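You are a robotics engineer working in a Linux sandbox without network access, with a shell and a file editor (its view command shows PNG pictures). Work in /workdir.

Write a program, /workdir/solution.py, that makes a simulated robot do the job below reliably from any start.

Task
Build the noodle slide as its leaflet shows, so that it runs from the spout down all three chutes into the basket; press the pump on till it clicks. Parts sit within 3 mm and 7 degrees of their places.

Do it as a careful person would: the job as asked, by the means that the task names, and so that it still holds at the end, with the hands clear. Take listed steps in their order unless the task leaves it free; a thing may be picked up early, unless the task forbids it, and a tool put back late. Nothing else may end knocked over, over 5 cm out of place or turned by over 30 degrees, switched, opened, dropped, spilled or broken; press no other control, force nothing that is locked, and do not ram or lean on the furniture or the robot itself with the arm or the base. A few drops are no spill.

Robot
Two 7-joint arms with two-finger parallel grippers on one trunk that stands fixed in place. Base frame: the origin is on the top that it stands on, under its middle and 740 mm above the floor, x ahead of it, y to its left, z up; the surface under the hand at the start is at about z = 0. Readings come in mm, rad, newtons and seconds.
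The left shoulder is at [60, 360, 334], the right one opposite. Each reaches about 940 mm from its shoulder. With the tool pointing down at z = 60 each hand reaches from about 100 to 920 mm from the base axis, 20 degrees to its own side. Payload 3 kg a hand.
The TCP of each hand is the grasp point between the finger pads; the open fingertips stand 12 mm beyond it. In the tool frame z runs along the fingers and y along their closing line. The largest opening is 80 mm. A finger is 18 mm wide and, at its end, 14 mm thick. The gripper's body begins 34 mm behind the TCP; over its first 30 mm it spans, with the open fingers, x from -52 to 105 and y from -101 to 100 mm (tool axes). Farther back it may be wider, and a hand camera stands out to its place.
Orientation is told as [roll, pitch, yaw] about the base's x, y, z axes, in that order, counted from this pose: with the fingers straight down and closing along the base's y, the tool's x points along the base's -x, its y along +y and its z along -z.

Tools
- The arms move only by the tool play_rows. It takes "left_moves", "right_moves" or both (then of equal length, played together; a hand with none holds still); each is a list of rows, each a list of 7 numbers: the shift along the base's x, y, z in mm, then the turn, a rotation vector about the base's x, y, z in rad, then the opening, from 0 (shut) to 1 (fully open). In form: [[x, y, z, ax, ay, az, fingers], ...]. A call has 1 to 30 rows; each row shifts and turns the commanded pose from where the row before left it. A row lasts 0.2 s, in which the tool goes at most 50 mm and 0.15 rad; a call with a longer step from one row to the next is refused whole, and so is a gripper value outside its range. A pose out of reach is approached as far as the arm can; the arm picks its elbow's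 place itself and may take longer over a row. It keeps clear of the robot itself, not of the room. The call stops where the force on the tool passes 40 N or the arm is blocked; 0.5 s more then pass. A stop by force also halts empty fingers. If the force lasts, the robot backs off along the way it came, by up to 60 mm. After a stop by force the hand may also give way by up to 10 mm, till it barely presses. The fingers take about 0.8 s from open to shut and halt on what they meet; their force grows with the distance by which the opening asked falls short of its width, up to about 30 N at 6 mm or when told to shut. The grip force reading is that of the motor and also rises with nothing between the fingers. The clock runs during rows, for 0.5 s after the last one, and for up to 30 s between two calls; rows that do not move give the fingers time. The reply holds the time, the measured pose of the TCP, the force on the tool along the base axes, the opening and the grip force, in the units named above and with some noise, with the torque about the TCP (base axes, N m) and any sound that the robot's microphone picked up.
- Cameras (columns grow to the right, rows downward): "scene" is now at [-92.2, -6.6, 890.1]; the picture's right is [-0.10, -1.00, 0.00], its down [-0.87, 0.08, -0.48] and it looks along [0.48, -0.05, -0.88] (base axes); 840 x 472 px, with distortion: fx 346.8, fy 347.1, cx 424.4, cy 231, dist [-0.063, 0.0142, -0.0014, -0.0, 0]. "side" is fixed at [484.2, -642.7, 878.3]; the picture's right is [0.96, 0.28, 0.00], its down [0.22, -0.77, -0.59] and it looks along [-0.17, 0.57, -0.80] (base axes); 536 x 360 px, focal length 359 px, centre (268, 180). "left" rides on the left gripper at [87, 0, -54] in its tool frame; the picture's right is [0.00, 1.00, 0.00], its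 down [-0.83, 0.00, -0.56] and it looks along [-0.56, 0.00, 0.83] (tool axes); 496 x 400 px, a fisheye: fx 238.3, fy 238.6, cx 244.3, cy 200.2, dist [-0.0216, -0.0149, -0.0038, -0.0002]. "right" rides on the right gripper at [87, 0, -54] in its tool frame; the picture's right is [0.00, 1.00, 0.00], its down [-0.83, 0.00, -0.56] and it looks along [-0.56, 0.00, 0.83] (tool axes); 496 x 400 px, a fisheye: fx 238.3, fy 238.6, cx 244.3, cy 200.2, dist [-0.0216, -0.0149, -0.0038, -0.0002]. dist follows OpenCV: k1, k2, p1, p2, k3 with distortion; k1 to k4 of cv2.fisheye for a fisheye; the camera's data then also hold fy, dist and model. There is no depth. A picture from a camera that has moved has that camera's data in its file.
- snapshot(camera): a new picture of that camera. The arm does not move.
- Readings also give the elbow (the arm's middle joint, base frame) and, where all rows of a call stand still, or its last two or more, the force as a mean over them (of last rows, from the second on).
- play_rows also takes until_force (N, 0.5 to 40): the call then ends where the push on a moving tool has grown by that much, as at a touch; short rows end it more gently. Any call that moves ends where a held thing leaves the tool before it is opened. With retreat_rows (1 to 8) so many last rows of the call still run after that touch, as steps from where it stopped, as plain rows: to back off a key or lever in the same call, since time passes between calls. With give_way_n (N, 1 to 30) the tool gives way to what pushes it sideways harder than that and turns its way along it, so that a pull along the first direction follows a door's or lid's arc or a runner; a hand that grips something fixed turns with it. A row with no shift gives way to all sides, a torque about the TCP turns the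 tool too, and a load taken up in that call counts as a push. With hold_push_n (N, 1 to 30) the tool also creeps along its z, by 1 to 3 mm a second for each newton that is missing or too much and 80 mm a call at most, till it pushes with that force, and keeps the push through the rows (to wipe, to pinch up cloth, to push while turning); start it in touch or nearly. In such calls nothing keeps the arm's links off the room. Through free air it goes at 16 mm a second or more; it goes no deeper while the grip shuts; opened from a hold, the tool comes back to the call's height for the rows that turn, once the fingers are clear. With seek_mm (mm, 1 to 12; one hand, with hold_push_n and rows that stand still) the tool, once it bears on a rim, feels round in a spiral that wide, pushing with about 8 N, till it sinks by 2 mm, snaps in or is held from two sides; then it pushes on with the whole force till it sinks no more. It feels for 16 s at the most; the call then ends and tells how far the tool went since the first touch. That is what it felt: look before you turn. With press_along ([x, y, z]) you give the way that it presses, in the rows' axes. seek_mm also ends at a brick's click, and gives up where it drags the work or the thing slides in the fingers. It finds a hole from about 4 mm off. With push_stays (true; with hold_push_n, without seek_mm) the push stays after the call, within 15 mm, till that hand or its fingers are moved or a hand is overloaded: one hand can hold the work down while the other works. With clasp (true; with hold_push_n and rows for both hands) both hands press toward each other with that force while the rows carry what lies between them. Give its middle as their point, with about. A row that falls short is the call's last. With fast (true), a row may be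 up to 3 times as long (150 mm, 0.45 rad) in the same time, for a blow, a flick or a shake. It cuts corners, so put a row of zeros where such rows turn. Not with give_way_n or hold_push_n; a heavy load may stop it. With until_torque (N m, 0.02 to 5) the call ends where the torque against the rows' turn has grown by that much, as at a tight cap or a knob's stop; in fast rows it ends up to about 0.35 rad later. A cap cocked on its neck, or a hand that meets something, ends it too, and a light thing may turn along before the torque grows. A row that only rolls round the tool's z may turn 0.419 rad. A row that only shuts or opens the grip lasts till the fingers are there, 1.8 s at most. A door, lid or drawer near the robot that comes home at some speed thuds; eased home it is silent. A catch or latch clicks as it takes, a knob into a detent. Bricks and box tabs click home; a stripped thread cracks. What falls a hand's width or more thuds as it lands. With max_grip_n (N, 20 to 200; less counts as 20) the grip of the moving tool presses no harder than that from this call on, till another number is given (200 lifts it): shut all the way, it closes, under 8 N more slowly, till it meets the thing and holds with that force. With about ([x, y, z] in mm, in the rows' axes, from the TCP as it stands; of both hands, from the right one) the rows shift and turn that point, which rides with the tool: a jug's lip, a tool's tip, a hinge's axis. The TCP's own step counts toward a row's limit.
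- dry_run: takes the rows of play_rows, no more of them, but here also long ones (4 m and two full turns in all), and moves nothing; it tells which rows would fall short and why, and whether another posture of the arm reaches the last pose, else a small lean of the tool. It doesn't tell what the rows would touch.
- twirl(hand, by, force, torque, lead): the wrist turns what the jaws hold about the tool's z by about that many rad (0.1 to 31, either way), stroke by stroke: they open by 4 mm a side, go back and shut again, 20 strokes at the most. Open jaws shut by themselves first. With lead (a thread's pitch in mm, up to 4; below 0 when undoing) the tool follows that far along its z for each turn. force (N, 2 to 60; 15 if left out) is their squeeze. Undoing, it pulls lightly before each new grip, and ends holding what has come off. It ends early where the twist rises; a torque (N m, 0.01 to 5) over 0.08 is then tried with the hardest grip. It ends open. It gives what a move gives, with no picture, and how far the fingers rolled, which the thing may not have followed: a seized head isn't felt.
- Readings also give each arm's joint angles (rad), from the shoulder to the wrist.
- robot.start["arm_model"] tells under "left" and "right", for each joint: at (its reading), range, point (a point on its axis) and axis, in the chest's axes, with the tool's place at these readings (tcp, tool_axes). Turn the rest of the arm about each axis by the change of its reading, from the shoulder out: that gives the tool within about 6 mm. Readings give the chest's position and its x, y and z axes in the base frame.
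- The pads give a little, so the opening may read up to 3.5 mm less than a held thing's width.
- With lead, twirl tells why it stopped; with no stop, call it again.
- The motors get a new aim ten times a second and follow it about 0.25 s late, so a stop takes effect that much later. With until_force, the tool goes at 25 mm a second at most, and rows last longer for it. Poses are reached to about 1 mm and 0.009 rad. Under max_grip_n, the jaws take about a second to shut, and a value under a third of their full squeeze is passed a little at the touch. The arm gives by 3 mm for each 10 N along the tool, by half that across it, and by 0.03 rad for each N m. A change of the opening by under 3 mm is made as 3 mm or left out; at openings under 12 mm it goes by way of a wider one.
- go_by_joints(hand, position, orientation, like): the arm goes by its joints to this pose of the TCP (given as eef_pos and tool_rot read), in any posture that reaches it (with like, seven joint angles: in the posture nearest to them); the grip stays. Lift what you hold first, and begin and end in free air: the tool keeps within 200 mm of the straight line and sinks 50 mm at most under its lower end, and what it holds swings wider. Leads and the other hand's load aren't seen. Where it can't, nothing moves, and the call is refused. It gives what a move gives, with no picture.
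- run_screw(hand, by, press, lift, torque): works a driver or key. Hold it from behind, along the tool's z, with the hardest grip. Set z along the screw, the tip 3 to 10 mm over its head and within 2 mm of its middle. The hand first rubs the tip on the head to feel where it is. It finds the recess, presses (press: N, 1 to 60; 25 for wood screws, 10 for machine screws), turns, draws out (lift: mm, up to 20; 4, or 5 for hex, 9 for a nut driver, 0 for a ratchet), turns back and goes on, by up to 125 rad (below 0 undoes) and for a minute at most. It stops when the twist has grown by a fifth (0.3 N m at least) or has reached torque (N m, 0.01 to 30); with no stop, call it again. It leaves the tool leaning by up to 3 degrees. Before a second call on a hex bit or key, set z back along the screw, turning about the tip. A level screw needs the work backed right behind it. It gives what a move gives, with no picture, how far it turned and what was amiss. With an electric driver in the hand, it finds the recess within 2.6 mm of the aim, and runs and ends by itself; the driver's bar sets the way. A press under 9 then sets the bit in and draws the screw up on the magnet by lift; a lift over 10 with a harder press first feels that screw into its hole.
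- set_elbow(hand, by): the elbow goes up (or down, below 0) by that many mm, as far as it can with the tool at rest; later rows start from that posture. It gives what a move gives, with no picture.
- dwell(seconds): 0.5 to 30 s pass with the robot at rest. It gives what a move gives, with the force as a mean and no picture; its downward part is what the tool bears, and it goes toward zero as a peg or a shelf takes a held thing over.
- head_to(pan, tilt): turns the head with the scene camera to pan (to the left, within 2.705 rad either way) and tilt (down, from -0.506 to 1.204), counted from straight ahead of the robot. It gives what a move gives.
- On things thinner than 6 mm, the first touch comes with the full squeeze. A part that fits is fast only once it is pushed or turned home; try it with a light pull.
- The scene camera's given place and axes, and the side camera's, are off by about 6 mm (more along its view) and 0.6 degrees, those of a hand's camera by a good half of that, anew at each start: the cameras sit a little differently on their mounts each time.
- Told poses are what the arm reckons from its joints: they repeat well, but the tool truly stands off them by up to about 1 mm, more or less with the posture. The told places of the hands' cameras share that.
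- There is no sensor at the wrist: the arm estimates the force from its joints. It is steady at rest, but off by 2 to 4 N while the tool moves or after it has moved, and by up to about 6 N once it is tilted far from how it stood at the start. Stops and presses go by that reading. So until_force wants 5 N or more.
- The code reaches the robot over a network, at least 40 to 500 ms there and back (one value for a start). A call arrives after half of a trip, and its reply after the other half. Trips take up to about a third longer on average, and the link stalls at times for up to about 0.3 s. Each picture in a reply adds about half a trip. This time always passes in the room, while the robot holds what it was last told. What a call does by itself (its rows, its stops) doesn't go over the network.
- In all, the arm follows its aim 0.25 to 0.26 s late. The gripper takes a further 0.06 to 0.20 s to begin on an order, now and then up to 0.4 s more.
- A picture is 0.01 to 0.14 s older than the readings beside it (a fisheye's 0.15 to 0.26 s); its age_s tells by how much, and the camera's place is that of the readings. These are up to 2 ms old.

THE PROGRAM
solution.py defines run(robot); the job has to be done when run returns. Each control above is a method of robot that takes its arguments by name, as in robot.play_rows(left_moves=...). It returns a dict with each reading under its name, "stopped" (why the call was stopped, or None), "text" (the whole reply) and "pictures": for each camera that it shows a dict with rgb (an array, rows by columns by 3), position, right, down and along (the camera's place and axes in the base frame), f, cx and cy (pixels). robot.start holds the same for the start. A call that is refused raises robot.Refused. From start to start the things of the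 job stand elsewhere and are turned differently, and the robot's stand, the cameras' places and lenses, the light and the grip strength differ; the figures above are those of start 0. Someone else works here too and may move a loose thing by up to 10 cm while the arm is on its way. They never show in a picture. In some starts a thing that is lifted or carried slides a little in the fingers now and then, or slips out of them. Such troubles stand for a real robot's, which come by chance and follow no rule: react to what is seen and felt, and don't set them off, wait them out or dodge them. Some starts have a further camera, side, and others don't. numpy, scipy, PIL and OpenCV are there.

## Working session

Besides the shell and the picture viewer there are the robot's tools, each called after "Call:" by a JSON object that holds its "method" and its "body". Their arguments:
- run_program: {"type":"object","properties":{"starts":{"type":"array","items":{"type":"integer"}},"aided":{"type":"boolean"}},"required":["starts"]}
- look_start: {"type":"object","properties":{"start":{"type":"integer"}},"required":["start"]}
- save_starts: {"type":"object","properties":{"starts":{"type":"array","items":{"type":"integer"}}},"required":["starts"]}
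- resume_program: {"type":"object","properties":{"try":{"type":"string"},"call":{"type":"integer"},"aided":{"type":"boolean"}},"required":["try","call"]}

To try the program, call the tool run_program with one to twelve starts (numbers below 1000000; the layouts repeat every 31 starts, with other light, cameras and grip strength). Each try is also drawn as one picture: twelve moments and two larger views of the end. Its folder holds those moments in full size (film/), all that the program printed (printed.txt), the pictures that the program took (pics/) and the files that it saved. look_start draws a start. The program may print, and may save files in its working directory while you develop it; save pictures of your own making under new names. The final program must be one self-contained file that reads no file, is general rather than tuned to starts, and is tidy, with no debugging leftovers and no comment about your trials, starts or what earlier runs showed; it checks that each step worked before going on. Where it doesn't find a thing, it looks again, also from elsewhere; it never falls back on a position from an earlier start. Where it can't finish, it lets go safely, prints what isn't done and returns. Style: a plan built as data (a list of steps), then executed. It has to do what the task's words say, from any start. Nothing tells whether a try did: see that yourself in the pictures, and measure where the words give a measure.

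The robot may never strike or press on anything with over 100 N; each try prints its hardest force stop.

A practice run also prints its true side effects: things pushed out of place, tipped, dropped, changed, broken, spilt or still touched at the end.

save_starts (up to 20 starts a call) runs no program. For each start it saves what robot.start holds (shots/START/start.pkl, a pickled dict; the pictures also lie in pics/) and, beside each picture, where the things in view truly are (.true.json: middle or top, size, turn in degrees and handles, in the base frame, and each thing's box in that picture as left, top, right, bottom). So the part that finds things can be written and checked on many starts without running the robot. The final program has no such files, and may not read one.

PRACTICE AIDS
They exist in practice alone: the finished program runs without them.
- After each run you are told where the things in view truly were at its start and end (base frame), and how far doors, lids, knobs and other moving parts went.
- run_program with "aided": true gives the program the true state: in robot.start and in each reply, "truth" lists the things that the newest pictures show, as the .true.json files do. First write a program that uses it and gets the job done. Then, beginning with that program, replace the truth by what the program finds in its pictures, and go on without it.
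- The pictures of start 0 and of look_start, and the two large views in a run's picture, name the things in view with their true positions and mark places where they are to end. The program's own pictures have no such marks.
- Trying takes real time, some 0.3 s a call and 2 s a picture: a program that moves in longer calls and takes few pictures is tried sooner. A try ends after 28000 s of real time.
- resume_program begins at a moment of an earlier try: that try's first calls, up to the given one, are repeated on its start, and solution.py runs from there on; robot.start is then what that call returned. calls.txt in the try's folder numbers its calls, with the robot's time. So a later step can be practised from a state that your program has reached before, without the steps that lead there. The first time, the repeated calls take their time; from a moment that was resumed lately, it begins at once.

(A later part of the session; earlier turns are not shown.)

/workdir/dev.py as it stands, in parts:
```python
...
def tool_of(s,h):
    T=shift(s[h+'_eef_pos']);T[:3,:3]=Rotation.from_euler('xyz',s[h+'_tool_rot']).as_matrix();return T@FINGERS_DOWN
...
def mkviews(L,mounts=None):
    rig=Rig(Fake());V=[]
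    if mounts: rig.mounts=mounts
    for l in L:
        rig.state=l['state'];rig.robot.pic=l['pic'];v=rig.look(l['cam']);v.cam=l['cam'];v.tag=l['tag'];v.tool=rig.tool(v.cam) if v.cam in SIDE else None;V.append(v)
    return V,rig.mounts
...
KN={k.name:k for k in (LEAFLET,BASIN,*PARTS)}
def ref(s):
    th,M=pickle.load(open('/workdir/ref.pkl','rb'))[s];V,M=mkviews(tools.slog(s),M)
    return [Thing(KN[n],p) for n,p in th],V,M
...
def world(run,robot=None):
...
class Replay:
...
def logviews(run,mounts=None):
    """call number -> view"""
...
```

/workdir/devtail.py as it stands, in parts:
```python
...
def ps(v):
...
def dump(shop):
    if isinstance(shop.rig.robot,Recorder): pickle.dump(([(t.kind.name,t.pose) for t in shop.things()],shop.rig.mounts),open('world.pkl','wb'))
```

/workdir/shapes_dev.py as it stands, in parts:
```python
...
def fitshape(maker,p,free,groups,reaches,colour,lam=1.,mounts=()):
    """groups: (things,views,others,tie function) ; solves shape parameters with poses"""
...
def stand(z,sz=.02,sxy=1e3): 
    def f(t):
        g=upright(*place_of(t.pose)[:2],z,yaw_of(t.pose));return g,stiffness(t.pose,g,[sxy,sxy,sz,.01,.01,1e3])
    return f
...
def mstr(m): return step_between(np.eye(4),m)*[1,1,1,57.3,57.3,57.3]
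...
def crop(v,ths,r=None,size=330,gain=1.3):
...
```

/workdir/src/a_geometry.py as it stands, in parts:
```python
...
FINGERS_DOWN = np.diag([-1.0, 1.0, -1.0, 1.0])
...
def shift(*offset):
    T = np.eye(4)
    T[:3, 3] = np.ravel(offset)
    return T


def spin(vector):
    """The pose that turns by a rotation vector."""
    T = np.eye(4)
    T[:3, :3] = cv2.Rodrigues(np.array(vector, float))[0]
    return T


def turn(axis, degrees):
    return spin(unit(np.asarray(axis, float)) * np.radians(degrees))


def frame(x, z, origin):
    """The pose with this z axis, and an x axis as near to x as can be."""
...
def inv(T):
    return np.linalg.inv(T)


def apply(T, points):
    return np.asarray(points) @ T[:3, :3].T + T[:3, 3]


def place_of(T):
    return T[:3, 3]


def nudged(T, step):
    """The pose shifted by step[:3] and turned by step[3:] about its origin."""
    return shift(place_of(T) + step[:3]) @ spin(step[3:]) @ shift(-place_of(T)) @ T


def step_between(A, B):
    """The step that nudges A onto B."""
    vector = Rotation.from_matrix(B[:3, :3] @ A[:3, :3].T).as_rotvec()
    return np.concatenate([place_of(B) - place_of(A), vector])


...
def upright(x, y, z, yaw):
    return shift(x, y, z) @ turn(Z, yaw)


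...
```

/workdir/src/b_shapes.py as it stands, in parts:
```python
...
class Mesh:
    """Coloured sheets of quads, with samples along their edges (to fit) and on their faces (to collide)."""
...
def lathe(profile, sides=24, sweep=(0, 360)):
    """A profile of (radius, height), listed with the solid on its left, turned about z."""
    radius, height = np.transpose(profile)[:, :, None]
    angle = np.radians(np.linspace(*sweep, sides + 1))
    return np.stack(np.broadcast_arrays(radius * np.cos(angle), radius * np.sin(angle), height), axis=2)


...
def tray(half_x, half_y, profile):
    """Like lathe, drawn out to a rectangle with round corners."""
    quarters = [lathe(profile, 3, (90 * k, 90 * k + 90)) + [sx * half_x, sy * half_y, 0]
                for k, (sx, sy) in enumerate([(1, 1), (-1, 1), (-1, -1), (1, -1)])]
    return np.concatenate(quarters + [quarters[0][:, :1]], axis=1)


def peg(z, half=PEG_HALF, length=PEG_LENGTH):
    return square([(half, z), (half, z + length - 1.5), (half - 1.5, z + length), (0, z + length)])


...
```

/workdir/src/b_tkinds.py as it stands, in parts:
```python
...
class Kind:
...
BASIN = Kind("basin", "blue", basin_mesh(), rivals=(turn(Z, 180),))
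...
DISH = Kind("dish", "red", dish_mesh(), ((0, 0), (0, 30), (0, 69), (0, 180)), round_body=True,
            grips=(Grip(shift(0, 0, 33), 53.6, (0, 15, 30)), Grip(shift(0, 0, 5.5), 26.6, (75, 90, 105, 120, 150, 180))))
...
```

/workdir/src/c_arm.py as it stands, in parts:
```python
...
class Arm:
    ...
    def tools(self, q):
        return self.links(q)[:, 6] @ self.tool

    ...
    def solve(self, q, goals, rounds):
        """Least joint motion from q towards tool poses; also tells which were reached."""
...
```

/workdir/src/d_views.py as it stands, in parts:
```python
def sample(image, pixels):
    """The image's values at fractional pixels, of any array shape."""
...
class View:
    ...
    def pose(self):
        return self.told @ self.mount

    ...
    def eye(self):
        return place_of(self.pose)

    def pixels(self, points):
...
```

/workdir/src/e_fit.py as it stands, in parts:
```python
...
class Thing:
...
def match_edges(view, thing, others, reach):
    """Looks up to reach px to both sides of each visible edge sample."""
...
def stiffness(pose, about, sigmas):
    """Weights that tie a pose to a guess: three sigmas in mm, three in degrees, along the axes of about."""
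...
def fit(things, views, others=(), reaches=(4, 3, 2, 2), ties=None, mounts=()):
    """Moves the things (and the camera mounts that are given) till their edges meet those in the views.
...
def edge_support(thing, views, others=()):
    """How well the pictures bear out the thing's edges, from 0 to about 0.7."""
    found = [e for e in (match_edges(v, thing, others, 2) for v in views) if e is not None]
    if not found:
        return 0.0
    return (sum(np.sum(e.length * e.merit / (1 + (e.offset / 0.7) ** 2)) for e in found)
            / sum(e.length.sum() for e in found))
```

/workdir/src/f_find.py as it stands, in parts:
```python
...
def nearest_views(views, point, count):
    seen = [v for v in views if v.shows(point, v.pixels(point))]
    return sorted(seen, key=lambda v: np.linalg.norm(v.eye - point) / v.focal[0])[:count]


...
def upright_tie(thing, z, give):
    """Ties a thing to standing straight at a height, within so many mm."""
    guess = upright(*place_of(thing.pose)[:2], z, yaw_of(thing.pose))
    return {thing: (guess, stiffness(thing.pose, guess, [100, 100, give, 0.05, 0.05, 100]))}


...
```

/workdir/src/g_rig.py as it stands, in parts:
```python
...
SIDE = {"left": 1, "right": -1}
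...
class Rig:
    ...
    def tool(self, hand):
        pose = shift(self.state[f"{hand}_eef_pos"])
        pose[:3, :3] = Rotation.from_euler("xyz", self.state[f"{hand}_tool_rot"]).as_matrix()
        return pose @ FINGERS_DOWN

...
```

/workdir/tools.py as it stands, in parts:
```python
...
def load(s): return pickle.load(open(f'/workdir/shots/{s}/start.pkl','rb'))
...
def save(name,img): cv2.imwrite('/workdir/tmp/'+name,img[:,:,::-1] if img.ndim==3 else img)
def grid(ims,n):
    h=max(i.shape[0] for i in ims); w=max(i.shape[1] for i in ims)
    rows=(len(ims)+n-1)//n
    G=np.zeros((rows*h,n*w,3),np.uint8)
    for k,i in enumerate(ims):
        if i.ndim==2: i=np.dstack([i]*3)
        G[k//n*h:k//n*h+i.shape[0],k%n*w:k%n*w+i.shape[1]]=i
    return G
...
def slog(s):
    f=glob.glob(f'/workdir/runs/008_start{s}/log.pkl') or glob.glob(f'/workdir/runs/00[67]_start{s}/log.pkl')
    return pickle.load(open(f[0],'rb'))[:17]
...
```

```bash
cd /workdir && export OMP_NUM_THREADS=1 OPENBLAS_NUM_THREADS=1 && cat > t17.py <<'E'
from shapes_dev import *
th,M=pickle.load(open('runs/013_start11/world.pkl','rb'))
V=logviews('013_start11',M);print(list(V))
def m_dish(p):
    return Mesh(('red',lathe([(0,0),(p['r'],0),(p['r'],p['z1']),(p['R1'],p['z2']),(p['R'],p['h']),(p['R']-p['w'],p['h']),(p['ri'],p['zi'])])),('any',lathe([(p['ri'],p['zi']),(0,p['zi'])])))
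p=dict(r=13.3,z1=17,R1=26.8,R=26.8,z2=32.5,h=33.8,w=2,ri=21,zi=29)
a=Thing(DISH,upright(237,-197,8,0));b=Thing(DISH,shift(358.6,39.5,38)@turn(X,180))
c=Thing(DISH,V[93].tool@shift(0,0,3)@FINGERS_DOWN@shift(0,0,-35))
va=nearest_views([V[k] for k in V if k<86],a.middle,7);vb=nearest_views([V[k] for k in V if k>100 and k!=104],b.middle,7)
fit([b],vb,[],(3,2,2));fit([c],[V[93]],[],(3,2,2),{c:(c.pose,stiffness(c.pose,c.pose,[2,.5,2,1,3,3]))})
print(ps(b.pose),ps(c.pose))
ims=[crop(v,[t],size=420) for v,t in((V[69],a),(V[93],c),(V[101],b),(V[122],b))]
save('a.png',grid(ims,4))
E
python t17.py
```

```text
[6, 10, 12, 14, 18, 20, 22, 26, 31, 33, 37, 41, 43, 47, 49, 54, 56, 61, 63, 69, 75, 77, 79, 85, 91, 93, 101, 104, 110, 112, 114, 116, 122, 127, 129, 131, 133]
(358.3 38.8 38.6 y-179.2 t1.0) (372.0 120.8 72.8 y-103.7 t3.5)
```

View /workdir/tmp/a.png

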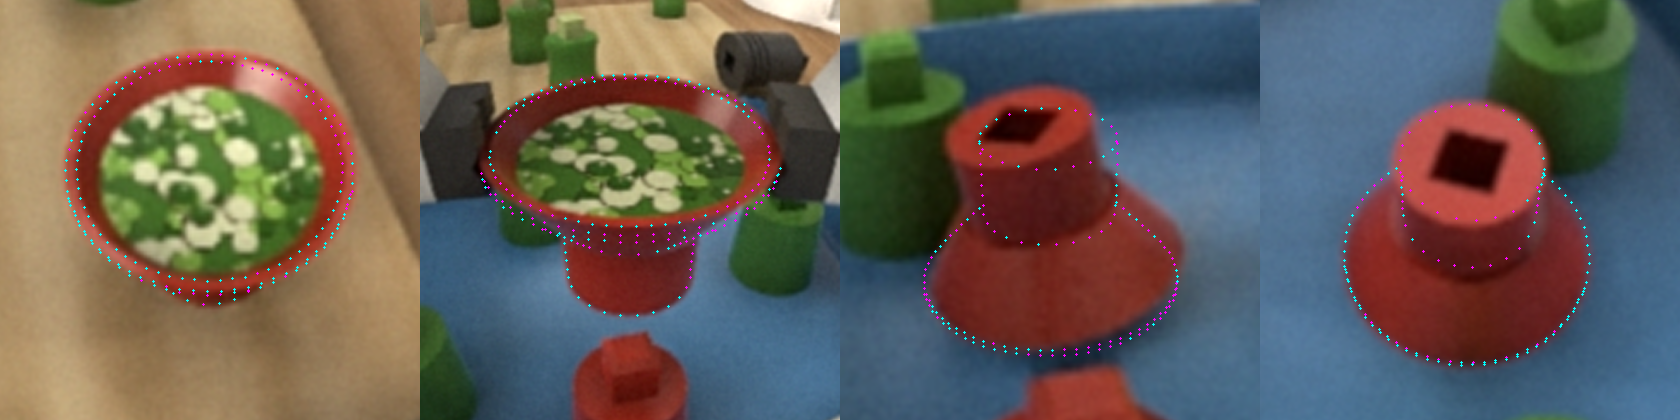

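```bash
cd /workdir && export OMP_NUM_THREADS=1 OPENBLAS_NUM_THREADS=1 && grep -v "^51" runs/010_start5/notes.txt | cut -c1-170; cat >> t17.py <<'E'
groups=[(a,va,[],stand(8)),(b,[v for v in vb if v is not V[101]],[],None),(c,[V[93],V[91]][:1],[],None)]
for t,vs,_,_ in groups: print([int(np.linalg.norm(v.eye-t.middle)) for v in vs])
fitshape(m_dish,p,['r','z1','R','R1','z2','h','w','ri','zi'],groups[:2],(2,2,2,1.5,1.5),'red')
print(ps(a.pose),ps(b.pose))
ims=[crop(v,[t],size=420) for v,t in((V[69],a),(V[85],a),(V[116],b),(V[122],b))]
save('a.png',grid(ims,4))
E
python t17.py
```

```text
53 basin (323.4 93.1 -0.0 y-84.8 t0.0) 0.34 <0.0 0.0 0.0|0.0 0.0 0.0> <3.9 -1.0 8.6|-0.2 -0.1 0.3> <-1.7 0.6 1.4|-0.0 0.4 0.1>
67 basin (323.4 93.1 -0.0 y-84.8 t0.0) 0.33 <0.0 0.0 0.0|0.0 0.0 0.0> <4.2 -1.3 8.9|-0.2 -0.1 0.3> <-1.7 0.6 1.2|-0.0 0.4 0.1>
67 basket (480.3 -155.2 7.1 y-71.9 t5.6) 0.29
67 dish (460.6 -241.6 8.4 y-2.8 t2.4) 0.26
67 pump (312.6 -353.0 28.5 y25.4 t90.7) 0.42
67 spout (333.2 530.8 7.8 y173.3 t1.0) 0.38
67 chute (342.8 377.7 8.0 y-83.6 t0.4) 0.40
67 chute (229.9 397.6 8.8 y-109.7 t0.6) 0.41
67 chute (480.4 400.3 8.2 y-89.8 t0.7) 0.38
67 joint (206.5 -314.0 7.4 y164.0 t0.3) 0.39
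67 joint (220.3 -217.2 7.6 y-159.1 t0.2) 0.39
67 joint (266.3 -337.1 7.8 y-70.2 t1.0) 0.38
67 joint (274.1 -271.1 7.5 y-10.5 t0.6) 0.40
67 joint (373.9 -129.1 7.9 y176.6 t0.3) 0.37
67 joint (211.8 -102.5 5.4 y-98.5 t11.3) 0.24
67 riser (465.7 -304.1 8.7 y-0.2 t0.4) 0.28
67 STEP basket ring
67 pick right (480.3 -155.2 7.1 y-71.9 t5.6) (447.8 -158.4 52.2 y92.9 t7.4) 12.50
70    loose seen <0.8 1.0 2.2|4.3 -3.2 0.3> 0.27
70 basket (481.0 -154.5 6.7 y-73.2 t5.5) 0.26
74    gripped basket 5.00 <0.3 -2.7 -2.3|0.5 -0.0 -0.2> [1.3 -1.5 4.8]
76    held seen <-1.6 -0.9 1.5|1.2 -0.8 0.7> 0.23
76 deliver right (250.5 127.6 50.1 y171.0 t11.9)
78    held seen <1.4 -0.2 -1.2|-0.5 0.7 0.3> 0.19
78    basin seen <-1.9 -0.4 -0.1|0.0 0.1 -0.0> 0.32
84    lowered -0.49 <0.0 0.3 0.7|0.5 -0.3 -0.0> [-3.3 -2.2 4.6]
87    basin seen <-0.2 -0.3 0.1|-0.0 -0.0 0.1> 0.36
87    placed <0.7 -0.3 1.1|0.5 0.6 -0.6> 0.31
87 STEP joint first green post
87 pick right (373.9 -129.1 7.9 y176.6 t0.3) (374.0 -129.0 42.9 y41.6 t0.3) 0.00
90    loose seen <-0.2 -0.1 0.8|-0.5 0.5 0.6> 0.34
90 joint (373.9 -129.1 8.2 y176.7 t0.2) 0.35
94    gripped joint 30.10 <-0.5 0.3 -0.6|0.3 0.1 -0.2> [0.4 -2.5 0.3]
96    held seen <-0.3 0.1 0.2|0.4 -0.3 -1.4> 0.40
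96 deliver right (256.3 51.6 71.7 y49.2 t0.3)
98    held seen <-0.1 -0.1 0.1|-0.0 -0.2 0.1> 0.38
98    basin seen <1.4 2.4 -0.6|0.0 -0.0 -0.2> 0.20
102    stop: stopped in row 8 (right hand): the force on the tool changed by as much as was asked; the 
102    lowered 12.10 <0.0 0.4 -12.1|-0.2 0.1 -0.2> [0.1 0.1 1.8]
105    basin seen <-0.4 -0.9 0.1|-0.1 -0.0 0.2> 0.29
105    placed <0.3 0.1 0.5|-0.4 0.3 -0.4> 0.33
105 STEP joint second green post
107 pick left (220.3 -217.2 7.6 y-159.1 t0.2) (220.4 -217.3 42.6 y-24.1 t0.2) 0.00
111    loose seen <4.4 -1.8 -0.5|-3.2 -5.3 3.8> 0.00
Traceback (most recent call last):
  File "solution.py", line 1767, in dev_run
    try: body(rec)
         ~~~~^^^^^
  File "solution.py", line 1776, in body
    B.carry_out(st)
    ~~~~~~~~~~~^^^^
  File "solution.py", line 1712, in carry_out
    self.take(step)
    ~~~~~~~~~^^^^^^
  File "solution.py", line 1627, in take
    self.shop.sight_loose(part, self.rig.look(hand))
    ~~~~~~~~~~~~~~~~~~~~~^^^^^^^^^^^^^^^^^^^^^^^^^^^
  File "solution.py", line 1549, in sight_loose
    raise Trouble(f"the {part.kind.name} is not where it was")
<run_path>.Trouble: the joint is not where it was

[6, 10, 12, 14, 18, 20, 22, 26, 31, 33, 37, 41, 43, 47, 49, 54, 56, 61, 63, 69, 75, 77, 79, 85, 91, 93, 101, 104, 110, 112, 114, 116, 122, 127, 129, 131, 133]
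(358.3 38.8 38.6 y-179.2 t1.0) (372.0 120.8 72.8 y-103.7 t3.5)
[165, 165, 296, 297, 321, 323, 325]
[161, 305, 317, 328, 328, 328]
[113]
rms 0.34329043497984846 inl 0.6496868594160667
{'r': 14.11, 'z1': 16.74, 'R1': 26.61, 'R': 25.79, 'z2': 33.17, 'h': 35.32, 'w': 0.42, 'ri': 21.0, 'zi': 29.0}
(236.7 -196.8 8.0 y-0.0 t0.0) (358.9 39.1 37.7 y-178.8 t0.6)
```

```bash
cd /workdir && export OMP_NUM_THREADS=1 OPENBLAS_NUM_THREADS=1 && cat > t18.py <<'E'
from shapes_dev import *
th,M=pickle.load(open('runs/013_start11/world.pkl','rb'))
V=logviews('013_start11',M)
ims=[]
for k in (10,101,104):
    v=V[k];im=np.clip(v.rgb*1.4,0,255).astype('u1')[::-1,::-1]
    print(k,v.state[v.cam+'_grip_width'],v.cam,v.centre,v.focal)
    ims.append(up(im[10:140,90:410].copy(),4))
save('a.png',grid(ims[::2],1))
E
python t18.py
```

```text
10 80.0 left [244.3 200.2] [238.3 238.6]
101 58.4 left [244.3 200.2] [238.3 238.6]
104 0.0 left [244.3 200.2] [238.3 238.6]
```

View /workdir/tmp/a.png

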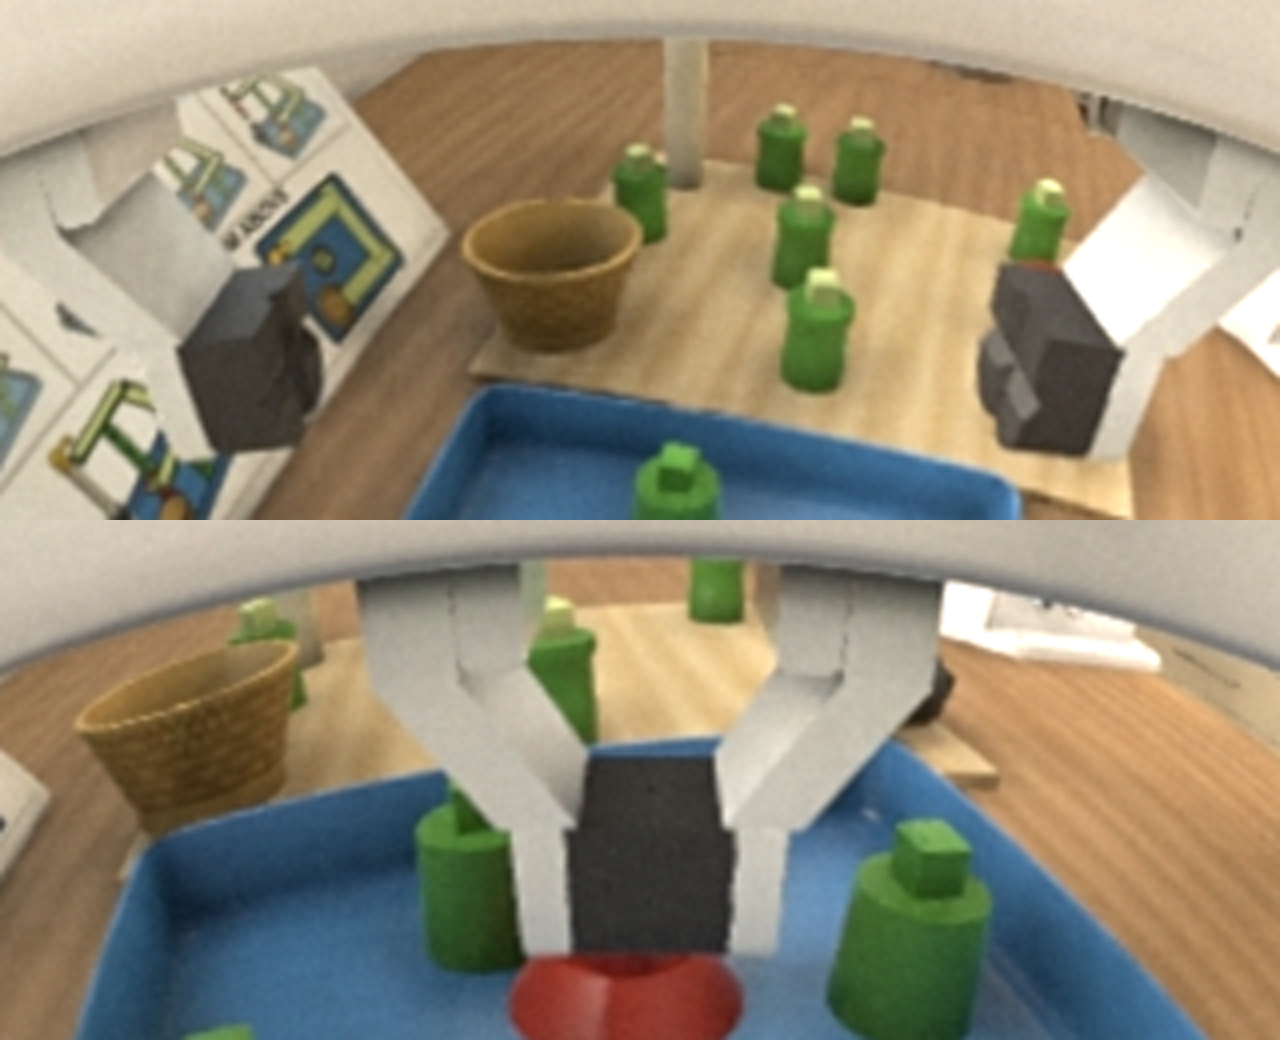

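```bash
cd /workdir && export OMP_NUM_THREADS=1 OPENBLAS_NUM_THREADS=1 && cat > gfit.py <<'E'
from shapes_dev import *
import copy
def m_pad(p):
    g=np.array([[[sx*p['hx'],y,z] for sx,z in((1,p['z0']),(1,p['z1']),(-1,p['z1']),(-1,p['z0']),(1,p['z0']))] for y in(3.,p['b'])]+[[[0,p['b'],3]]*5],float)[:,::-1]
    return Mesh(('dark',g),spacing=1)
PADP=dict(hx=9,z0=-6.5,z1=12,b=8.5)
def bare(v):
    w=copy.copy(v);w.hands=[];w.balls=np.zeros((0,4));w._robot_depth=None;return w
def pads_of(v,kind):
    w=v.state[v.cam+'_grip_width']
    return [Thing(kind,v.tool@turn(Z,a)@shift(0,w/2,0)) for a in(0,180)]
def gfit(shapes,groups,mounts,reaches,lam=1.):
    """shapes: {name:(maker,p,free)}; groups: (name,thing,views,others,tie or 'fixed',weight)"""
    for reach in reaches:
        S={};n=0
        for name,(maker,p,free) in shapes.items():
            base=maker(p);D=[]
            for k in free:
                m2=maker({**p,k:p[k]+.05})
                d,i=cKDTree(m2.edge_points).query(base.edge_points);dd=(m2.edge_points[i]-base.edge_points)/.05;dd[d>.2]=0;D.append(dd)
            S[name]=(Kind('x','any',base),np.array(D).reshape(len(free),len(base.edge_points),3),cKDTree(base.edge_points),np.arange(n,n+len(free)));n+=len(free)
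        ns=n;mi={id(m):np.arange(n+6*k,n+6*k+6) for k,m in enumerate(mounts)};n+=6*len(mounts)
        gi={}
        for g in groups:
            if g[4]!='fixed': gi[id(g[1])]=np.arange(n,n+6);n+=6
        beta=n;n+=1
        H0=np.eye(n)*1e-2;g0=np.zeros(n);H0[:ns,:ns]=np.eye(ns)*lam;B=[]
        for name,t,views,others,tie,wt in groups:
            kind,D,tree,si=S[name];t.kind=kind
            for v in views:
                e=match_edges(v,t,others,reach)
                if e is None: continue
                idx=tree.query(apply(inv(t.pose),e.points))[1];cols=[si];J=[np.einsum('knj,nj->nk',D[:,idx],e.across@t.pose[:3,:3])]
                if tie!='fixed': cols.append(gi[id(t)]);J.append(np.hstack([e.across,np.cross(e.points-place_of(t.pose),e.across)]))
                if id(v.mount) in mi:
                    ax=v.pose[:3,:3];cols.append(mi[id(v.mount)]);J.append(-np.hstack([e.across@ax,np.cross(e.points-v.eye,e.across)@ax]))
                d=e.across/np.sum(e.across**2,axis=1)[:,None]
                a,b=(sample(v.rgb,v.pixels(e.points+d*(e.offset+s)[:,None])).sum(axis=1)+30 for s in(1.5,-1.5))
                cols.append([beta]);J.append(((a-b)/(a+b))[:,None])
                B.append((np.concatenate(cols),np.hstack(J),e.offset,wt*e.merit*e.length/max(1,e.length.sum()/250),name))
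            if tie!='fixed':
                s=np.ix_(gi[id(t)],gi[id(t)]);H0[s]+=np.diag([0,0,0,100,100,100.])
                if tie: gs,st=tie(t);H0[s]+=st;g0[gi[id(t)]]=st@step_between(t.pose,gs)
        for mo in mounts:
            i=mi[id(mo)];st=stiffness(mo,mo,[2,2,4]+[.25]*3);H0[np.ix_(i,i)]+=st;g0[i]=st@step_between(mo,np.eye(4))
        st=np.zeros(n)
        for tol in(.7,.4,.25):
            H=H0.copy();g=g0.copy()
            for c,J,o,w0,_ in B:
                w=w0/(1+((o-J@st[c])/(tol*reach))**2);H[np.ix_(c,c)]+=J.T@(J*w[:,None]);g[c]+=J.T@(w*o)
            st=np.linalg.solve(H,g)
        for name,(maker,p,free) in shapes.items():
            for i,k in zip(S[name][3],free): p[k]=float(p[k]+st[i])
        for g in groups:
            if g[4]!='fixed': g[1].pose=nudged(g[1].pose,st[gi[id(g[1])]])
        for mo in mounts: mo[:]=mo@nudged(np.eye(4),st[mi[id(mo)]])
    for name,(maker,p,free) in shapes.items():
        o=np.concatenate([b[2] for b in B if b[4]==name]);w=np.concatenate([b[3] for b in B if b[4]==name])
        print(name,'inl %.2f'%(np.sum(w*(np.abs(o)<.5))/w.sum()),{k:round(p[k],2) for k in free})
    print('beta',st[beta])
def surveys():
    out={}
    for s in tools.SURVEYS:
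        th,M=pickle.load(open('/workdir/ref.pkl','rb'))[s];L=tools.slog(s);V,M=mkviews(L,M)
        for v,l in zip(V,L): v.state=l['state']
        out[s]=([Thing(KN[n],p) for n,p in th],[v for v in V if v.cam in SIDE],M)
    for s,run in((5,'009_start5'),(11,'013_start11')):
        th,M=pickle.load(open(f'/workdir/runs/{run}/world.pkl','rb'));V=logviews(run,M)
        out[s]=([Thing(KN[n],p) for n,p in th],[v for k,v in V.items() if v.cam in SIDE and k<68],M)
    return out
E
cat > t19.py <<'E'
from gfit import *
S=surveys()
pk=Kind('pad','dark',m_pad(PADP));ims=[]
for s in (5,11):
    th,V,M=S[s]
    for v in (V[1],V[-1]):
        P=pads_of(v,pk);ims+=[crop(bare(v),[p],r=35,size=210) for p in P]
save('a.png',grid(ims,8))
for s,(th,V,M) in S.items(): print(s,len(V),mstr(M['left']),mstr(M['right']))
E
python t19.py
```

```text
0 16 [ 0.27 -1.22  0.47 -0.08  0.26 -0.21] [ 0.75 -1.38 -4.65 -0.48  0.45 -0.15]
3 16 [-0.15 -0.89  0.41 -0.23  0.17 -0.21] [ 3.22  1.16 -4.46  0.12  0.06 -0.04]
6 16 [ 3.09 -0.21 -3.08 -0.1   0.2  -0.07] [ 0.15 -0.66 -5.16 -0.12 -0.01  0.2 ]
9 16 [-0.37  2.53 -5.27  0.09 -0.17 -0.2 ] [ 0.64 -2.97 -5.77 -0.18  0.14 -0.14]
14 16 [ 2.86 -0.83  8.25 -0.34  0.12 -0.32] [-2.64 -2.1  -1.84 -0.17  0.41 -0.37]
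18 16 [-0.3  -0.05 -0.95 -0.25  0.35 -0.09] [ 2.53 -0.6   0.39 -0.39  0.07  0.3 ]
21 16 [-0.43 -2.8   0.52 -0.21  0.13  0.18] [ 2.12 -1.59  5.52 -0.21  0.05 -0.17]
23 16 [ 2.17  2.62 -6.76 -0.24  0.3  -0.25] [-2.06  0.32 -9.82 -0.05 -0.06  0.28]
24 16 [-0.14 -2.08 -6.82  0.01  0.24  0.16] [ 4.2   0.2   0.55 -0.31  0.39  0.34]
30 16 [ 1.51 -0.4   5.23 -0.38  0.41  0.23] [ 4.33 -1.25  1.13 -0.07 -0.02 -0.1 ]
5 12 [ 4.55 -1.02  8.41 -0.16 -0.15  0.28] [-1.33 -1.    1.82 -0.27  0.38  0.13]
11 18 [ 0.2  -3.95  0.17  0.32  0.14 -0.12] [ 2.77 -0.61 -0.84  0.11 -0.17 -0.12]
```

View /workdir/tmp/a.png

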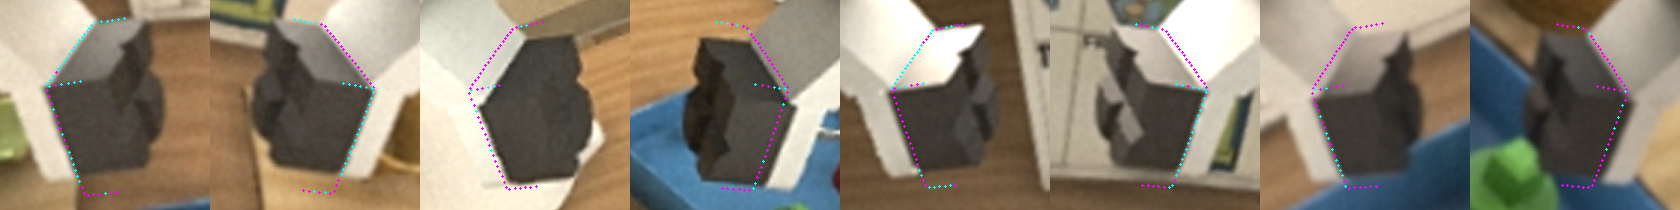

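```bash
cd /workdir && export OMP_NUM_THREADS=1 OPENBLAS_NUM_THREADS=1 && cat > t20.py <<'E'
from gfit import *
S=surveys()
PADP.update(z1=10)
def m_basin(p):
    sh=[('blue',tray(p['hx']-p['cr'],p['hy']-p['cr'],[(0,0),(p['cr']-p['tp'],0),(p['cr'],p['h']),(p['cr']-p['w'],p['h']),(p['cr']-p['w']-p['tp'],p['fl'])]))]
    for n,c in(('k','dark'),('r','red'),('g1','green'),('g2','green'),('g3','green')):
        o=np.array([p[n+'u'],p[n+'v'],0])
        sh+=[(c,lathe([(0,0),(p['pr'],0),(p['pr'],p['ph']),(0,p['ph'])])+o),(c,peg(p['ph'],p['pg'],p['pl'])+o)]
    a=np.radians(np.arange(-90,271,30))
    sh.append(('white',lathe(np.c_[p['rr']+p['rt']*np.cos(a),p['rz']+p['rt']*np.sin(a)],24)+[p['rux'],p['rvx'],0]))
    return Mesh(*sh,spacing=3.5)
PB=dict(hx=135,hy=110,cr=15,tp=1.2,h=33,w=2.5,fl=4,pr=15.1,ph=36,pg=6,pl=14,rr=32.2,rt=2.3,rz=11,ku=-108.1,kv=70,ru=-30,rv=8,g1u=37.4,g1v=-70,g2u=90,g2v=17.4,g3u=2.4,g3v=70,rux=-76,rvx=-62)
pk=Kind('pad','dark',m_pad(PADP));G=[];mounts=[]
for s,(th,V,M) in S.items():
    b=[t for t in th if t.kind is BASIN][0]
    for v in V: v.centre=v.centre-.5;v.colours['dark']=v.colours['dark']
    for m in(M['left'],M['right']): m[:]=m@spin(np.radians([.12,-.12,0]))
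    G.append(('basin',b,V,[t for t in th if t is not b],stand(0),1));mounts+=[M['left'],M['right']]
    for v in V:
        w=bare(v);G+=[('pad',p,[w],[],'fixed',1) for p in pads_of(v,pk)]
t0=time.time()
gfit({'pad':(m_pad,PADP,['z0','z1','b']),'basin':(m_basin,PB,[])},G,mounts,(5,4,3,2))
print(time.time()-t0)
for s,(th,V,M) in S.items(): print(s,len(V),mstr(M['left']),mstr(M['right']))
print(np.mean([mstr(m) for m in mounts],0),np.std([mstr(m) for m in mounts],0))
gfit({'pad':(m_pad,PADP,['z0','z1','b','hx']),'basin':(m_basin,PB,list(PB))},G,mounts,(2,2,2,1.5))
for s,(th,V,M) in S.items(): print(s,len(V),mstr(M['left']),mstr(M['right']))
print(np.mean([mstr(m) for m in mounts],0),np.std([mstr(m) for m in mounts],0))
pickle.dump(({s:([(t.kind.name,t.pose) for t in th],M) for s,(th,V,M) in S.items()},PADP,PB),open('cal2.pkl','wb'))
pk=Kind('pad','dark',m_pad(PADP));ims=[]
for s in (5,11):
    th,V,M=S[s]
    for v in (V[1],V[-1]):
        P=pads_of(v,pk);ims+=[crop(bare(v),[p],r=35,size=210) for p in P]
save('a.png',grid(ims,8))
E
python t20.py
```

```text
pad inl 0.40 {'z0': -5.19, 'z1': 9.43, 'b': 9.29}
basin inl 0.53 {}
beta -0.023766504454383355
14.330268383026123
0 16 [ 0.65 -1.77  0.33 -0.05  0.09 -0.22] [ 1.1  -1.51 -4.68 -0.36  0.28 -0.22]
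3 16 [-0.26 -0.06  0.6   0.06  0.06 -0.21] [ 2.8   1.26 -4.25  0.25 -0.03 -0.08]
6 16 [ 3.05  0.07 -3.11  0.09  0.08 -0.08] [ 0.25 -0.82 -4.47 -0.01 -0.15  0.15]
9 16 [-0.34  2.31 -4.55  0.22 -0.28 -0.17] [ 1.86 -2.67 -5.27  0.05 -0.12 -0.26]
14 16 [ 2.13 -0.89  8.53 -0.23  0.15 -0.25] [-1.97 -1.28 -2.69  0.07  0.21 -0.33]
18 16 [ 0.76  1.14  0.24  0.06  0.1  -0.17] [ 3.47 -0.93  0.91 -0.35 -0.13  0.2 ]
21 16 [-1.13 -3.1   0.65 -0.12  0.07  0.18] [ 2.08 -1.48  5.77 -0.06 -0.09 -0.25]
23 16 [ 2.08  2.89 -6.73 -0.06  0.2  -0.25] [-2.39  0.57 -9.77  0.12 -0.14  0.28]
24 16 [ 0.27 -1.57 -6.74  0.22  0.04  0.13] [ 4.15  0.4   1.29 -0.13  0.28  0.31]
30 16 [ 0.6  -0.43  5.43 -0.26  0.38  0.23] [ 4.43 -0.71  1.63  0.14 -0.17 -0.1 ]
5 12 [ 4.21 -2.44  8.41 -0.25 -0.24  0.26] [-2.21 -0.4   0.51 -0.06  0.3   0.11]
11 18 [-0.2  -4.78  0.01  0.3   0.06 -0.1 ] [ 2.8   0.22 -0.28  0.42 -0.3  -0.21]
[ 1.17 -0.67 -0.76  0.    0.03 -0.04] [1.98 1.67 4.61 0.2  0.19 0.21]
pad inl 0.44 {'z0': -6.32, 'z1': 8.21, 'b': 9.37, 'hx': 9.5}
basin inl 0.54 {'hx': 134.82, 'hy': 109.29, 'cr': 11.66, 'tp': 3.51, 'h': 34.71, 'w': 1.98, 'fl': 4.0, 'pr': 15.37, 'ph': 36.8, 'pg': 6.1, 'pl': 14.0, 'rr': 32.23, 'rt': 1.96, 'rz': 12.51, 'ku': -107.97, 'kv': 70.13, 'ru': -29.97, 'rv': 8.28, 'g1u': 37.49, 'g1v': -69.54, 'g2u': 90.05, 'g2v': 17.69, 'g3u': 2.53, 'g3v': 70.28, 'rux': -75.98, 'rvx': -61.58}
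beta -0.5370530065998311
0 16 [ 0.75 -1.27 -0.73 -0.05  0.07 -0.18] [ 1.06 -0.95 -5.78 -0.33  0.28 -0.17]
3 16 [-0.37  0.26 -0.48  0.02  0.09 -0.21] [ 2.85  1.75 -5.09  0.26 -0.02 -0.08]
6 16 [ 3.02  0.54 -4.25  0.09  0.09 -0.07] [ 0.16 -0.25 -5.42  0.01 -0.12  0.16]
9 16 [-0.24  2.66 -5.56  0.17 -0.31 -0.13] [ 1.92 -2.25 -6.38  0.02 -0.12 -0.27]
14 16 [ 2.18 -0.56  7.46 -0.29  0.15 -0.23] [-1.87 -0.71 -3.8   0.11  0.18 -0.32]
18 16 [ 0.6   1.68 -0.89  0.11  0.14 -0.18] [ 3.56 -0.44 -0.22 -0.36 -0.12  0.2 ]
21 16 [-1.12 -2.68 -0.54 -0.14  0.07  0.21] [ 1.98 -1.09  4.71 -0.07 -0.07 -0.28]
23 16 [ 2.11  3.3  -7.78 -0.08  0.19 -0.26] [ -2.43   1.04 -10.73   0.11  -0.13   0.26]
24 16 [ 0.44 -0.98 -7.77  0.23  0.01  0.16] [ 4.14  0.86  0.18 -0.14  0.28  0.29]
30 16 [ 0.63 -0.12  4.28 -0.3   0.38  0.25] [ 4.36 -0.32  0.47  0.14 -0.15 -0.12]
5 12 [ 4.33 -2.04  7.29 -0.26 -0.26  0.29] [-2.23  0.16 -0.76  0.01  0.29  0.11]
11 18 [-0.27 -4.3  -1.11  0.31  0.08 -0.08] [ 2.77  0.48 -1.25  0.38 -0.28 -0.19]
[ 1.18 -0.22 -1.84 -0.    0.03 -0.04] [1.98 1.66 4.58 0.2  0.19 0.2 ]
```

View /workdir/tmp/a.png

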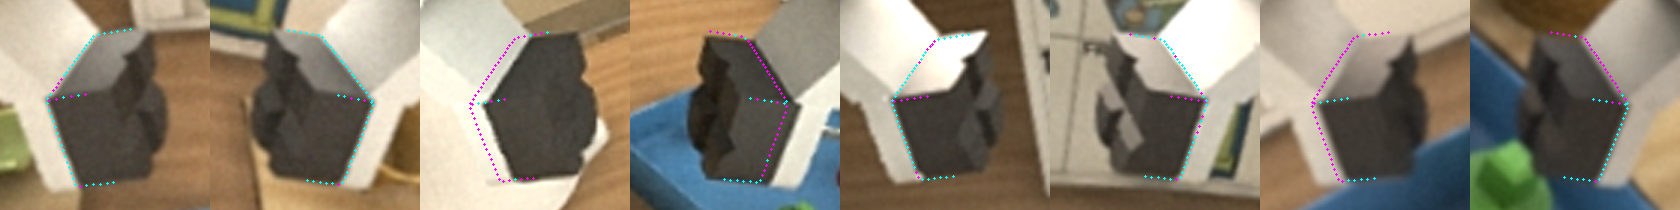

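```bash
cd /workdir && export OMP_NUM_THREADS=1 OPENBLAS_NUM_THREADS=1 && cat > t21.py <<'E'
from gfit import *
R=Replay('013_start11');st=R.start
C={h:inv(tool_of(st,h))@frame(st['pictures'][h]['right'],st['pictures'][h]['along'],st['pictures'][h]['position']) for h in SIDE}
print(C['left'].round(3),st['pictures']['left']['right'],st['pictures']['left']['position'])
for s in (0,5,6):
    q=load(s);print([mstr(inv(C[h])@inv(tool_of(q,h))@frame(q['pictures'][h]['right'],q['pictures'][h]['along'],q['pictures'][h]['position'])) for h in SIDE])
print([ (n,list(r)) for n,k,r in R.log if n=='snapshot'][:1])
V=logviews('013_start11')
for k,v in V.items():
    if v.cam in SIDE: print(k,R.log[k-2][0],mstr(inv(v.tool)@v.told@inv(C[v.cam])),v.age)
E
python t21.py | head -42
```

```text
[[ -0.    -0.83  -0.56  86.1 ]
 [  1.    -0.     0.     0.63]
 [ -0.    -0.56   0.83 -53.2 ]
 [  0.     0.     0.     1.  ]] [0. 1. 0.] [475.9 220.  385.3]
[array([-1.33, -0.63, -0.67, -0.08, -0.18, -0.17]), array([ 0.92,  2.05,  0.55, -0.05, -0.14, -0.17])]
[array([-1.63,  0.2 , -0.47, -0.06,  0.05, -0.12]), array([ 1.42,  1.18,  0.93, -0.1 ,  0.11, -0.17])]
[array([-0.66,  0.37, -0.36,  0.04, -0.11, -0.05]), array([ 0.32,  0.64, -0.05,  0.04, -0.05, -0.1 ])]
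[('snapshot', ['stopped', 'text', 'taken', 'pictures'])]
10 play_rows [ 0.81 -0.1  -0.06  0.08  0.01 -0.03] 0.225
12 play_rows [ 0.25 -0.16 -0.06  0.07  0.02 -0.04] 0.229
14 play_rows [-0.28 -0.74 -0.42  0.03  0.04  0.03] 0.223
18 play_rows [-0.42 -0.93 -0.32  0.04 -0.06  0.04] 0.212
20 play_rows [ 0.13 -0.03 -0.21 -0.02  0.02  0.05] 0.229
22 play_rows [ 0.13  0.25 -0.47  0.02  0.01 -0.  ] 0.213
26 play_rows [ 0.93 -0.99  0.28  0.1   0.04  0.04] 0.205
31 play_rows [-0.66  1.23 -0.6   0.   -0.05  0.01] 0.161
33 play_rows [-0.26 -0.31  0.13 -0.   -0.01 -0.07] 0.165
37 play_rows [-1.07 -1.42 -0.51 -0.06  0.    0.  ] 0.176
41 play_rows [-1.33 -1.02 -0.2   0.04  0.06 -0.02] 0.171
43 play_rows [-0.21 -0.16 -0.04  0.02  0.04 -0.05] 0.172
47 play_rows [-0.39 -0.08  0.42 -0.06  0.   -0.04] 0.163
49 play_rows [-2.    1.12 -0.31  0.06 -0.02 -0.05] 0.158
54 play_rows [ 1.   -0.1   0.16  0.03  0.02 -0.03] 0.225
56 play_rows [-0.07 -0.35 -0.05  0.06  0.   -0.03] 0.21
61 play_rows [-0.68  1.41 -0.31 -0.01 -0.04 -0.01] 0.159
63 play_rows [-0.83 -0.67  0.13  0.05  0.01 -0.09] 0.18
69 play_rows [ 0.84 -0.41 -0.61  0.13 -0.01 -0.01] 0.207
75 play_rows [-2.38  0.56 -0.37  0.07  0.03  0.02] 0.171
77 play_rows [-0.39 -0.19  0.34 -0.06  0.03 -0.05] 0.16
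79 play_rows [-0.92 -0.86 -0.03  0.02  0.03 -0.02] 0.184
85 play_rows [ 1.17 -0.48 -0.15  0.13  0.07 -0.04] 0.204
91 play_rows [ 1.28 -0.61 -0.12  0.08 -0.06 -0.03] 0.234
93 play_rows [ 1.   -0.55  0.2   0.12 -0.   -0.04] 0.215
101 play_rows [ 1.37 -0.5  -0.09  0.15  0.1  -0.01] 0.22
104 play_rows [ 1.12 -0.27 -0.    0.16  0.08  0.01] 0.208
110 play_rows [ 0.97 -0.66 -0.03  0.12  0.03  0.  ] 0.211
112 play_rows [ 0.71  0.2  -0.12  0.01 -0.02 -0.04] 0.215
114 play_rows [ 0.11 -0.3  -0.04  0.08 -0.01 -0.02] 0.209
116 play_rows [-0.03 -0.45 -0.24  0.03 -0.09 -0.01] 0.203
122 play_rows [-0.49 -0.64 -0.47  0.02 -0.   -0.04] 0.16
127 play_rows [-1.44  1.16 -0.36 -0.   -0.09 -0.07] 0.169
129 play_rows [-0.44  0.68 -0.45 -0.01 -0.03  0.  ] 0.163
```

```bash
cd /workdir && export OMP_NUM_THREADS=1 OPENBLAS_NUM_THREADS=1 && cat > t22.py <<'E'
from gfit import *
S=surveys();D=[]
for s,(th,V,M) in S.items():
    for v in V: D.append(inv(v.tool)@v.told)
D=np.array(D);C=frame(D[:,:3,0].mean(0),D[:,:3,2].mean(0),D[:,:3,3].mean(0));print(C.round(4),D[:,:3,3].std(0))
for s in (11,0):
  for v in S[s][1]: print(v.cam[0],ps(v.tool),step_between(v.tool,v.told@inv(C))*[1,1,1,57,57,57])
for a in (0,.5,1):
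    S=surveys();out=[]
    for s,(th,V,M) in S.items():
        b=[t for t in th if t.kind is BASIN][0];o=[t for t in th if t is not b]
        for v in V: v.told=nudged(v.told,a*step_between(v.told,v.tool@C))
        fit([b],V,o,(3,2,2),upright_tie(b,0,.02),[M['left'],M['right']]);out.append(edge_support(b,V,o))
    print(a,np.array(out)*100,np.mean(out))
E
python t22.py
```

```text
[[  0.    -0.83  -0.56  86.57]
 [  1.     0.    -0.     0.05]
 [  0.    -0.56   0.83 -53.31]
 [  0.     0.     0.     1.  ]] [0.59 0.64 0.36]
l (352.6 165.1 216.6 y-75.0 t3.7) [ 0.39  0.46 -0.02  0.   -0.   -0.01]
l (399.1 89.5 287.5 y-0.1 t18.9) [ 0.2   0.44 -0.1   0.01  0.02 -0.  ]
l (322.3 30.6 217.3 y50.3 t4.2) [ 0.61  0.51  0.27  0.    0.06 -0.08]
l (333.2 355.6 251.8 y80.1 t2.0) [ 0.49  0.83  0.19  0.07  0.03 -0.08]
l (351.2 400.3 257.3 y-0.2 t6.0) [ 0.36  0.57  0.08  0.1   0.01 -0.1 ]
l (342.4 399.1 306.6 y0.1 t34.0) [ 0.5   0.85  0.11  0.03  0.   -0.06]
l (405.1 443.3 254.5 y-149.9 t4.1) [ 0.22  0.58 -0.35  0.03 -0.02 -0.07]
r (352.7 14.9 216.6 y75.0 t4.0) [-1.02 -0.39  0.36  0.07  0.03 -0.09]
r (397.8 90.3 288.1 y0.2 t18.9) [-1.14 -0.65 -0.06  0.05 -0.02 -0.03]
r (323.6 148.5 216.4 y-49.8 t3.9) [-1.49 -0.96  0.25  0.06 -0.09 -0.09]
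r (302.5 -187.7 251.5 y-59.9 t2.3) [-1.16 -0.69 -0.09  0.05  0.01 -0.06]
r (352.0 -220.2 257.4 y-0.2 t6.0) [-1.13 -0.49 -0.13  0.03  0.03 -0.03]
r (342.3 -220.1 306.4 y0.1 t34.1) [-1.17 -0.42 -0.06  0.07 -0.01 -0.09]
r (405.1 -264.2 254.2 y150.0 t3.9) [-0.98 -0.34 -0.02  0.02  0.02 -0.03]
l (373.6 84.7 117.1 y-79.9 t8.8) [ 0.4   0.63 -0.18  0.03 -0.05 -0.01]
l (377.7 92.6 117.5 y29.7 t9.1) [ 0.34  0.48 -0.13  0.02  0.01 -0.01]
r (373.6 94.9 117.5 y80.4 t8.8) [-1.17 -0.44  0.12  0.06  0.04 -0.07]
r (376.9 87.0 117.2 y-30.1 t9.1) [-0.98 -0.6  -0.34  0.01 -0.    0.02]
l (404.9 351.5 254.2 y-150.0 t3.9) [-0.16 -0.1   0.06 -0.17 -0.08 -0.  ]
l (354.7 43.3 190.1 y-74.9 t4.0) [-0.09 -0.45  0.05 -0.19 -0.05 -0.1 ]
l (369.9 -1.9 139.0 y0.0 t14.0) [-0.08 -0.74  0.25 -0.2  -0.07 -0.19]
l (383.3 -2.0 314.3 y0.0 t28.8) [ 0.2  -0.78  0.09 -0.11 -0.03 -0.06]
l (343.4 -42.8 190.4 y60.0 t3.9) [ 0.29 -0.77  0.2  -0.15 -0.07 -0.07]
l (302.4 275.6 251.6 y59.9 t1.9) [-0.06 -0.83 -0.15 -0.12 -0.04 -0.06]
l (351.5 308.2 256.8 y-0.3 t6.0) [-0.19 -0.7   0.35 -0.18 -0.1   0.09]
l (341.2 308.2 306.9 y0.1 t33.8) [ 1.04 -0.93 -0.28 -0.21  0.03 -0.04]
r (405.5 -355.7 254.3 y150.2 t4.0) [ 0.78  0.54 -0.07 -0.2  -0.08 -0.08]
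r (354.3 -47.2 190.3 y74.9 t4.1) [ 1.    0.1  -0.25 -0.18 -0.03  0.01]
r (370.1 -1.8 139.5 y0.0 t13.9) [ 1.06  0.03  0.18 -0.14 -0.12  0.05]
r (383.5 -2.1 313.9 y-0.0 t28.7) [ 0.97  0.64  0.03 -0.2   0.04 -0.01]
r (343.5 38.6 190.2 y-60.2 t4.1) [ 0.33  0.38  0.43 -0.14 -0.06  0.03]
r (302.5 -279.6 251.5 y-59.8 t1.9) [ 0.5   0.63  0.28 -0.22 -0.03 -0.13]
r (351.6 -312.0 257.6 y0.0 t5.9) [ 0.63  0.41  0.01 -0.2  -0.09 -0.16]
r (341.8 -312.2 306.8 y-0.0 t34.0) [ 0.9   0.09 -0.08 -0.2  -0.   -0.06]
0 [34.52 35.28 38.23 36.58 32.75 34.48 39.08 38.66 37.87 29.27 35.44 32.97] 0.3542690528664061
0.5 [35.7  37.97 39.97 38.62 33.72 35.67 41.12 39.96 39.05 29.86 36.79 33.18] 0.3680074972513239
1 [35.88 38.07 40.52 39.21 34.37 37.31 41.32 40.27 38.8  29.95 37.74 31.5 ] 0.37077872385113575
```

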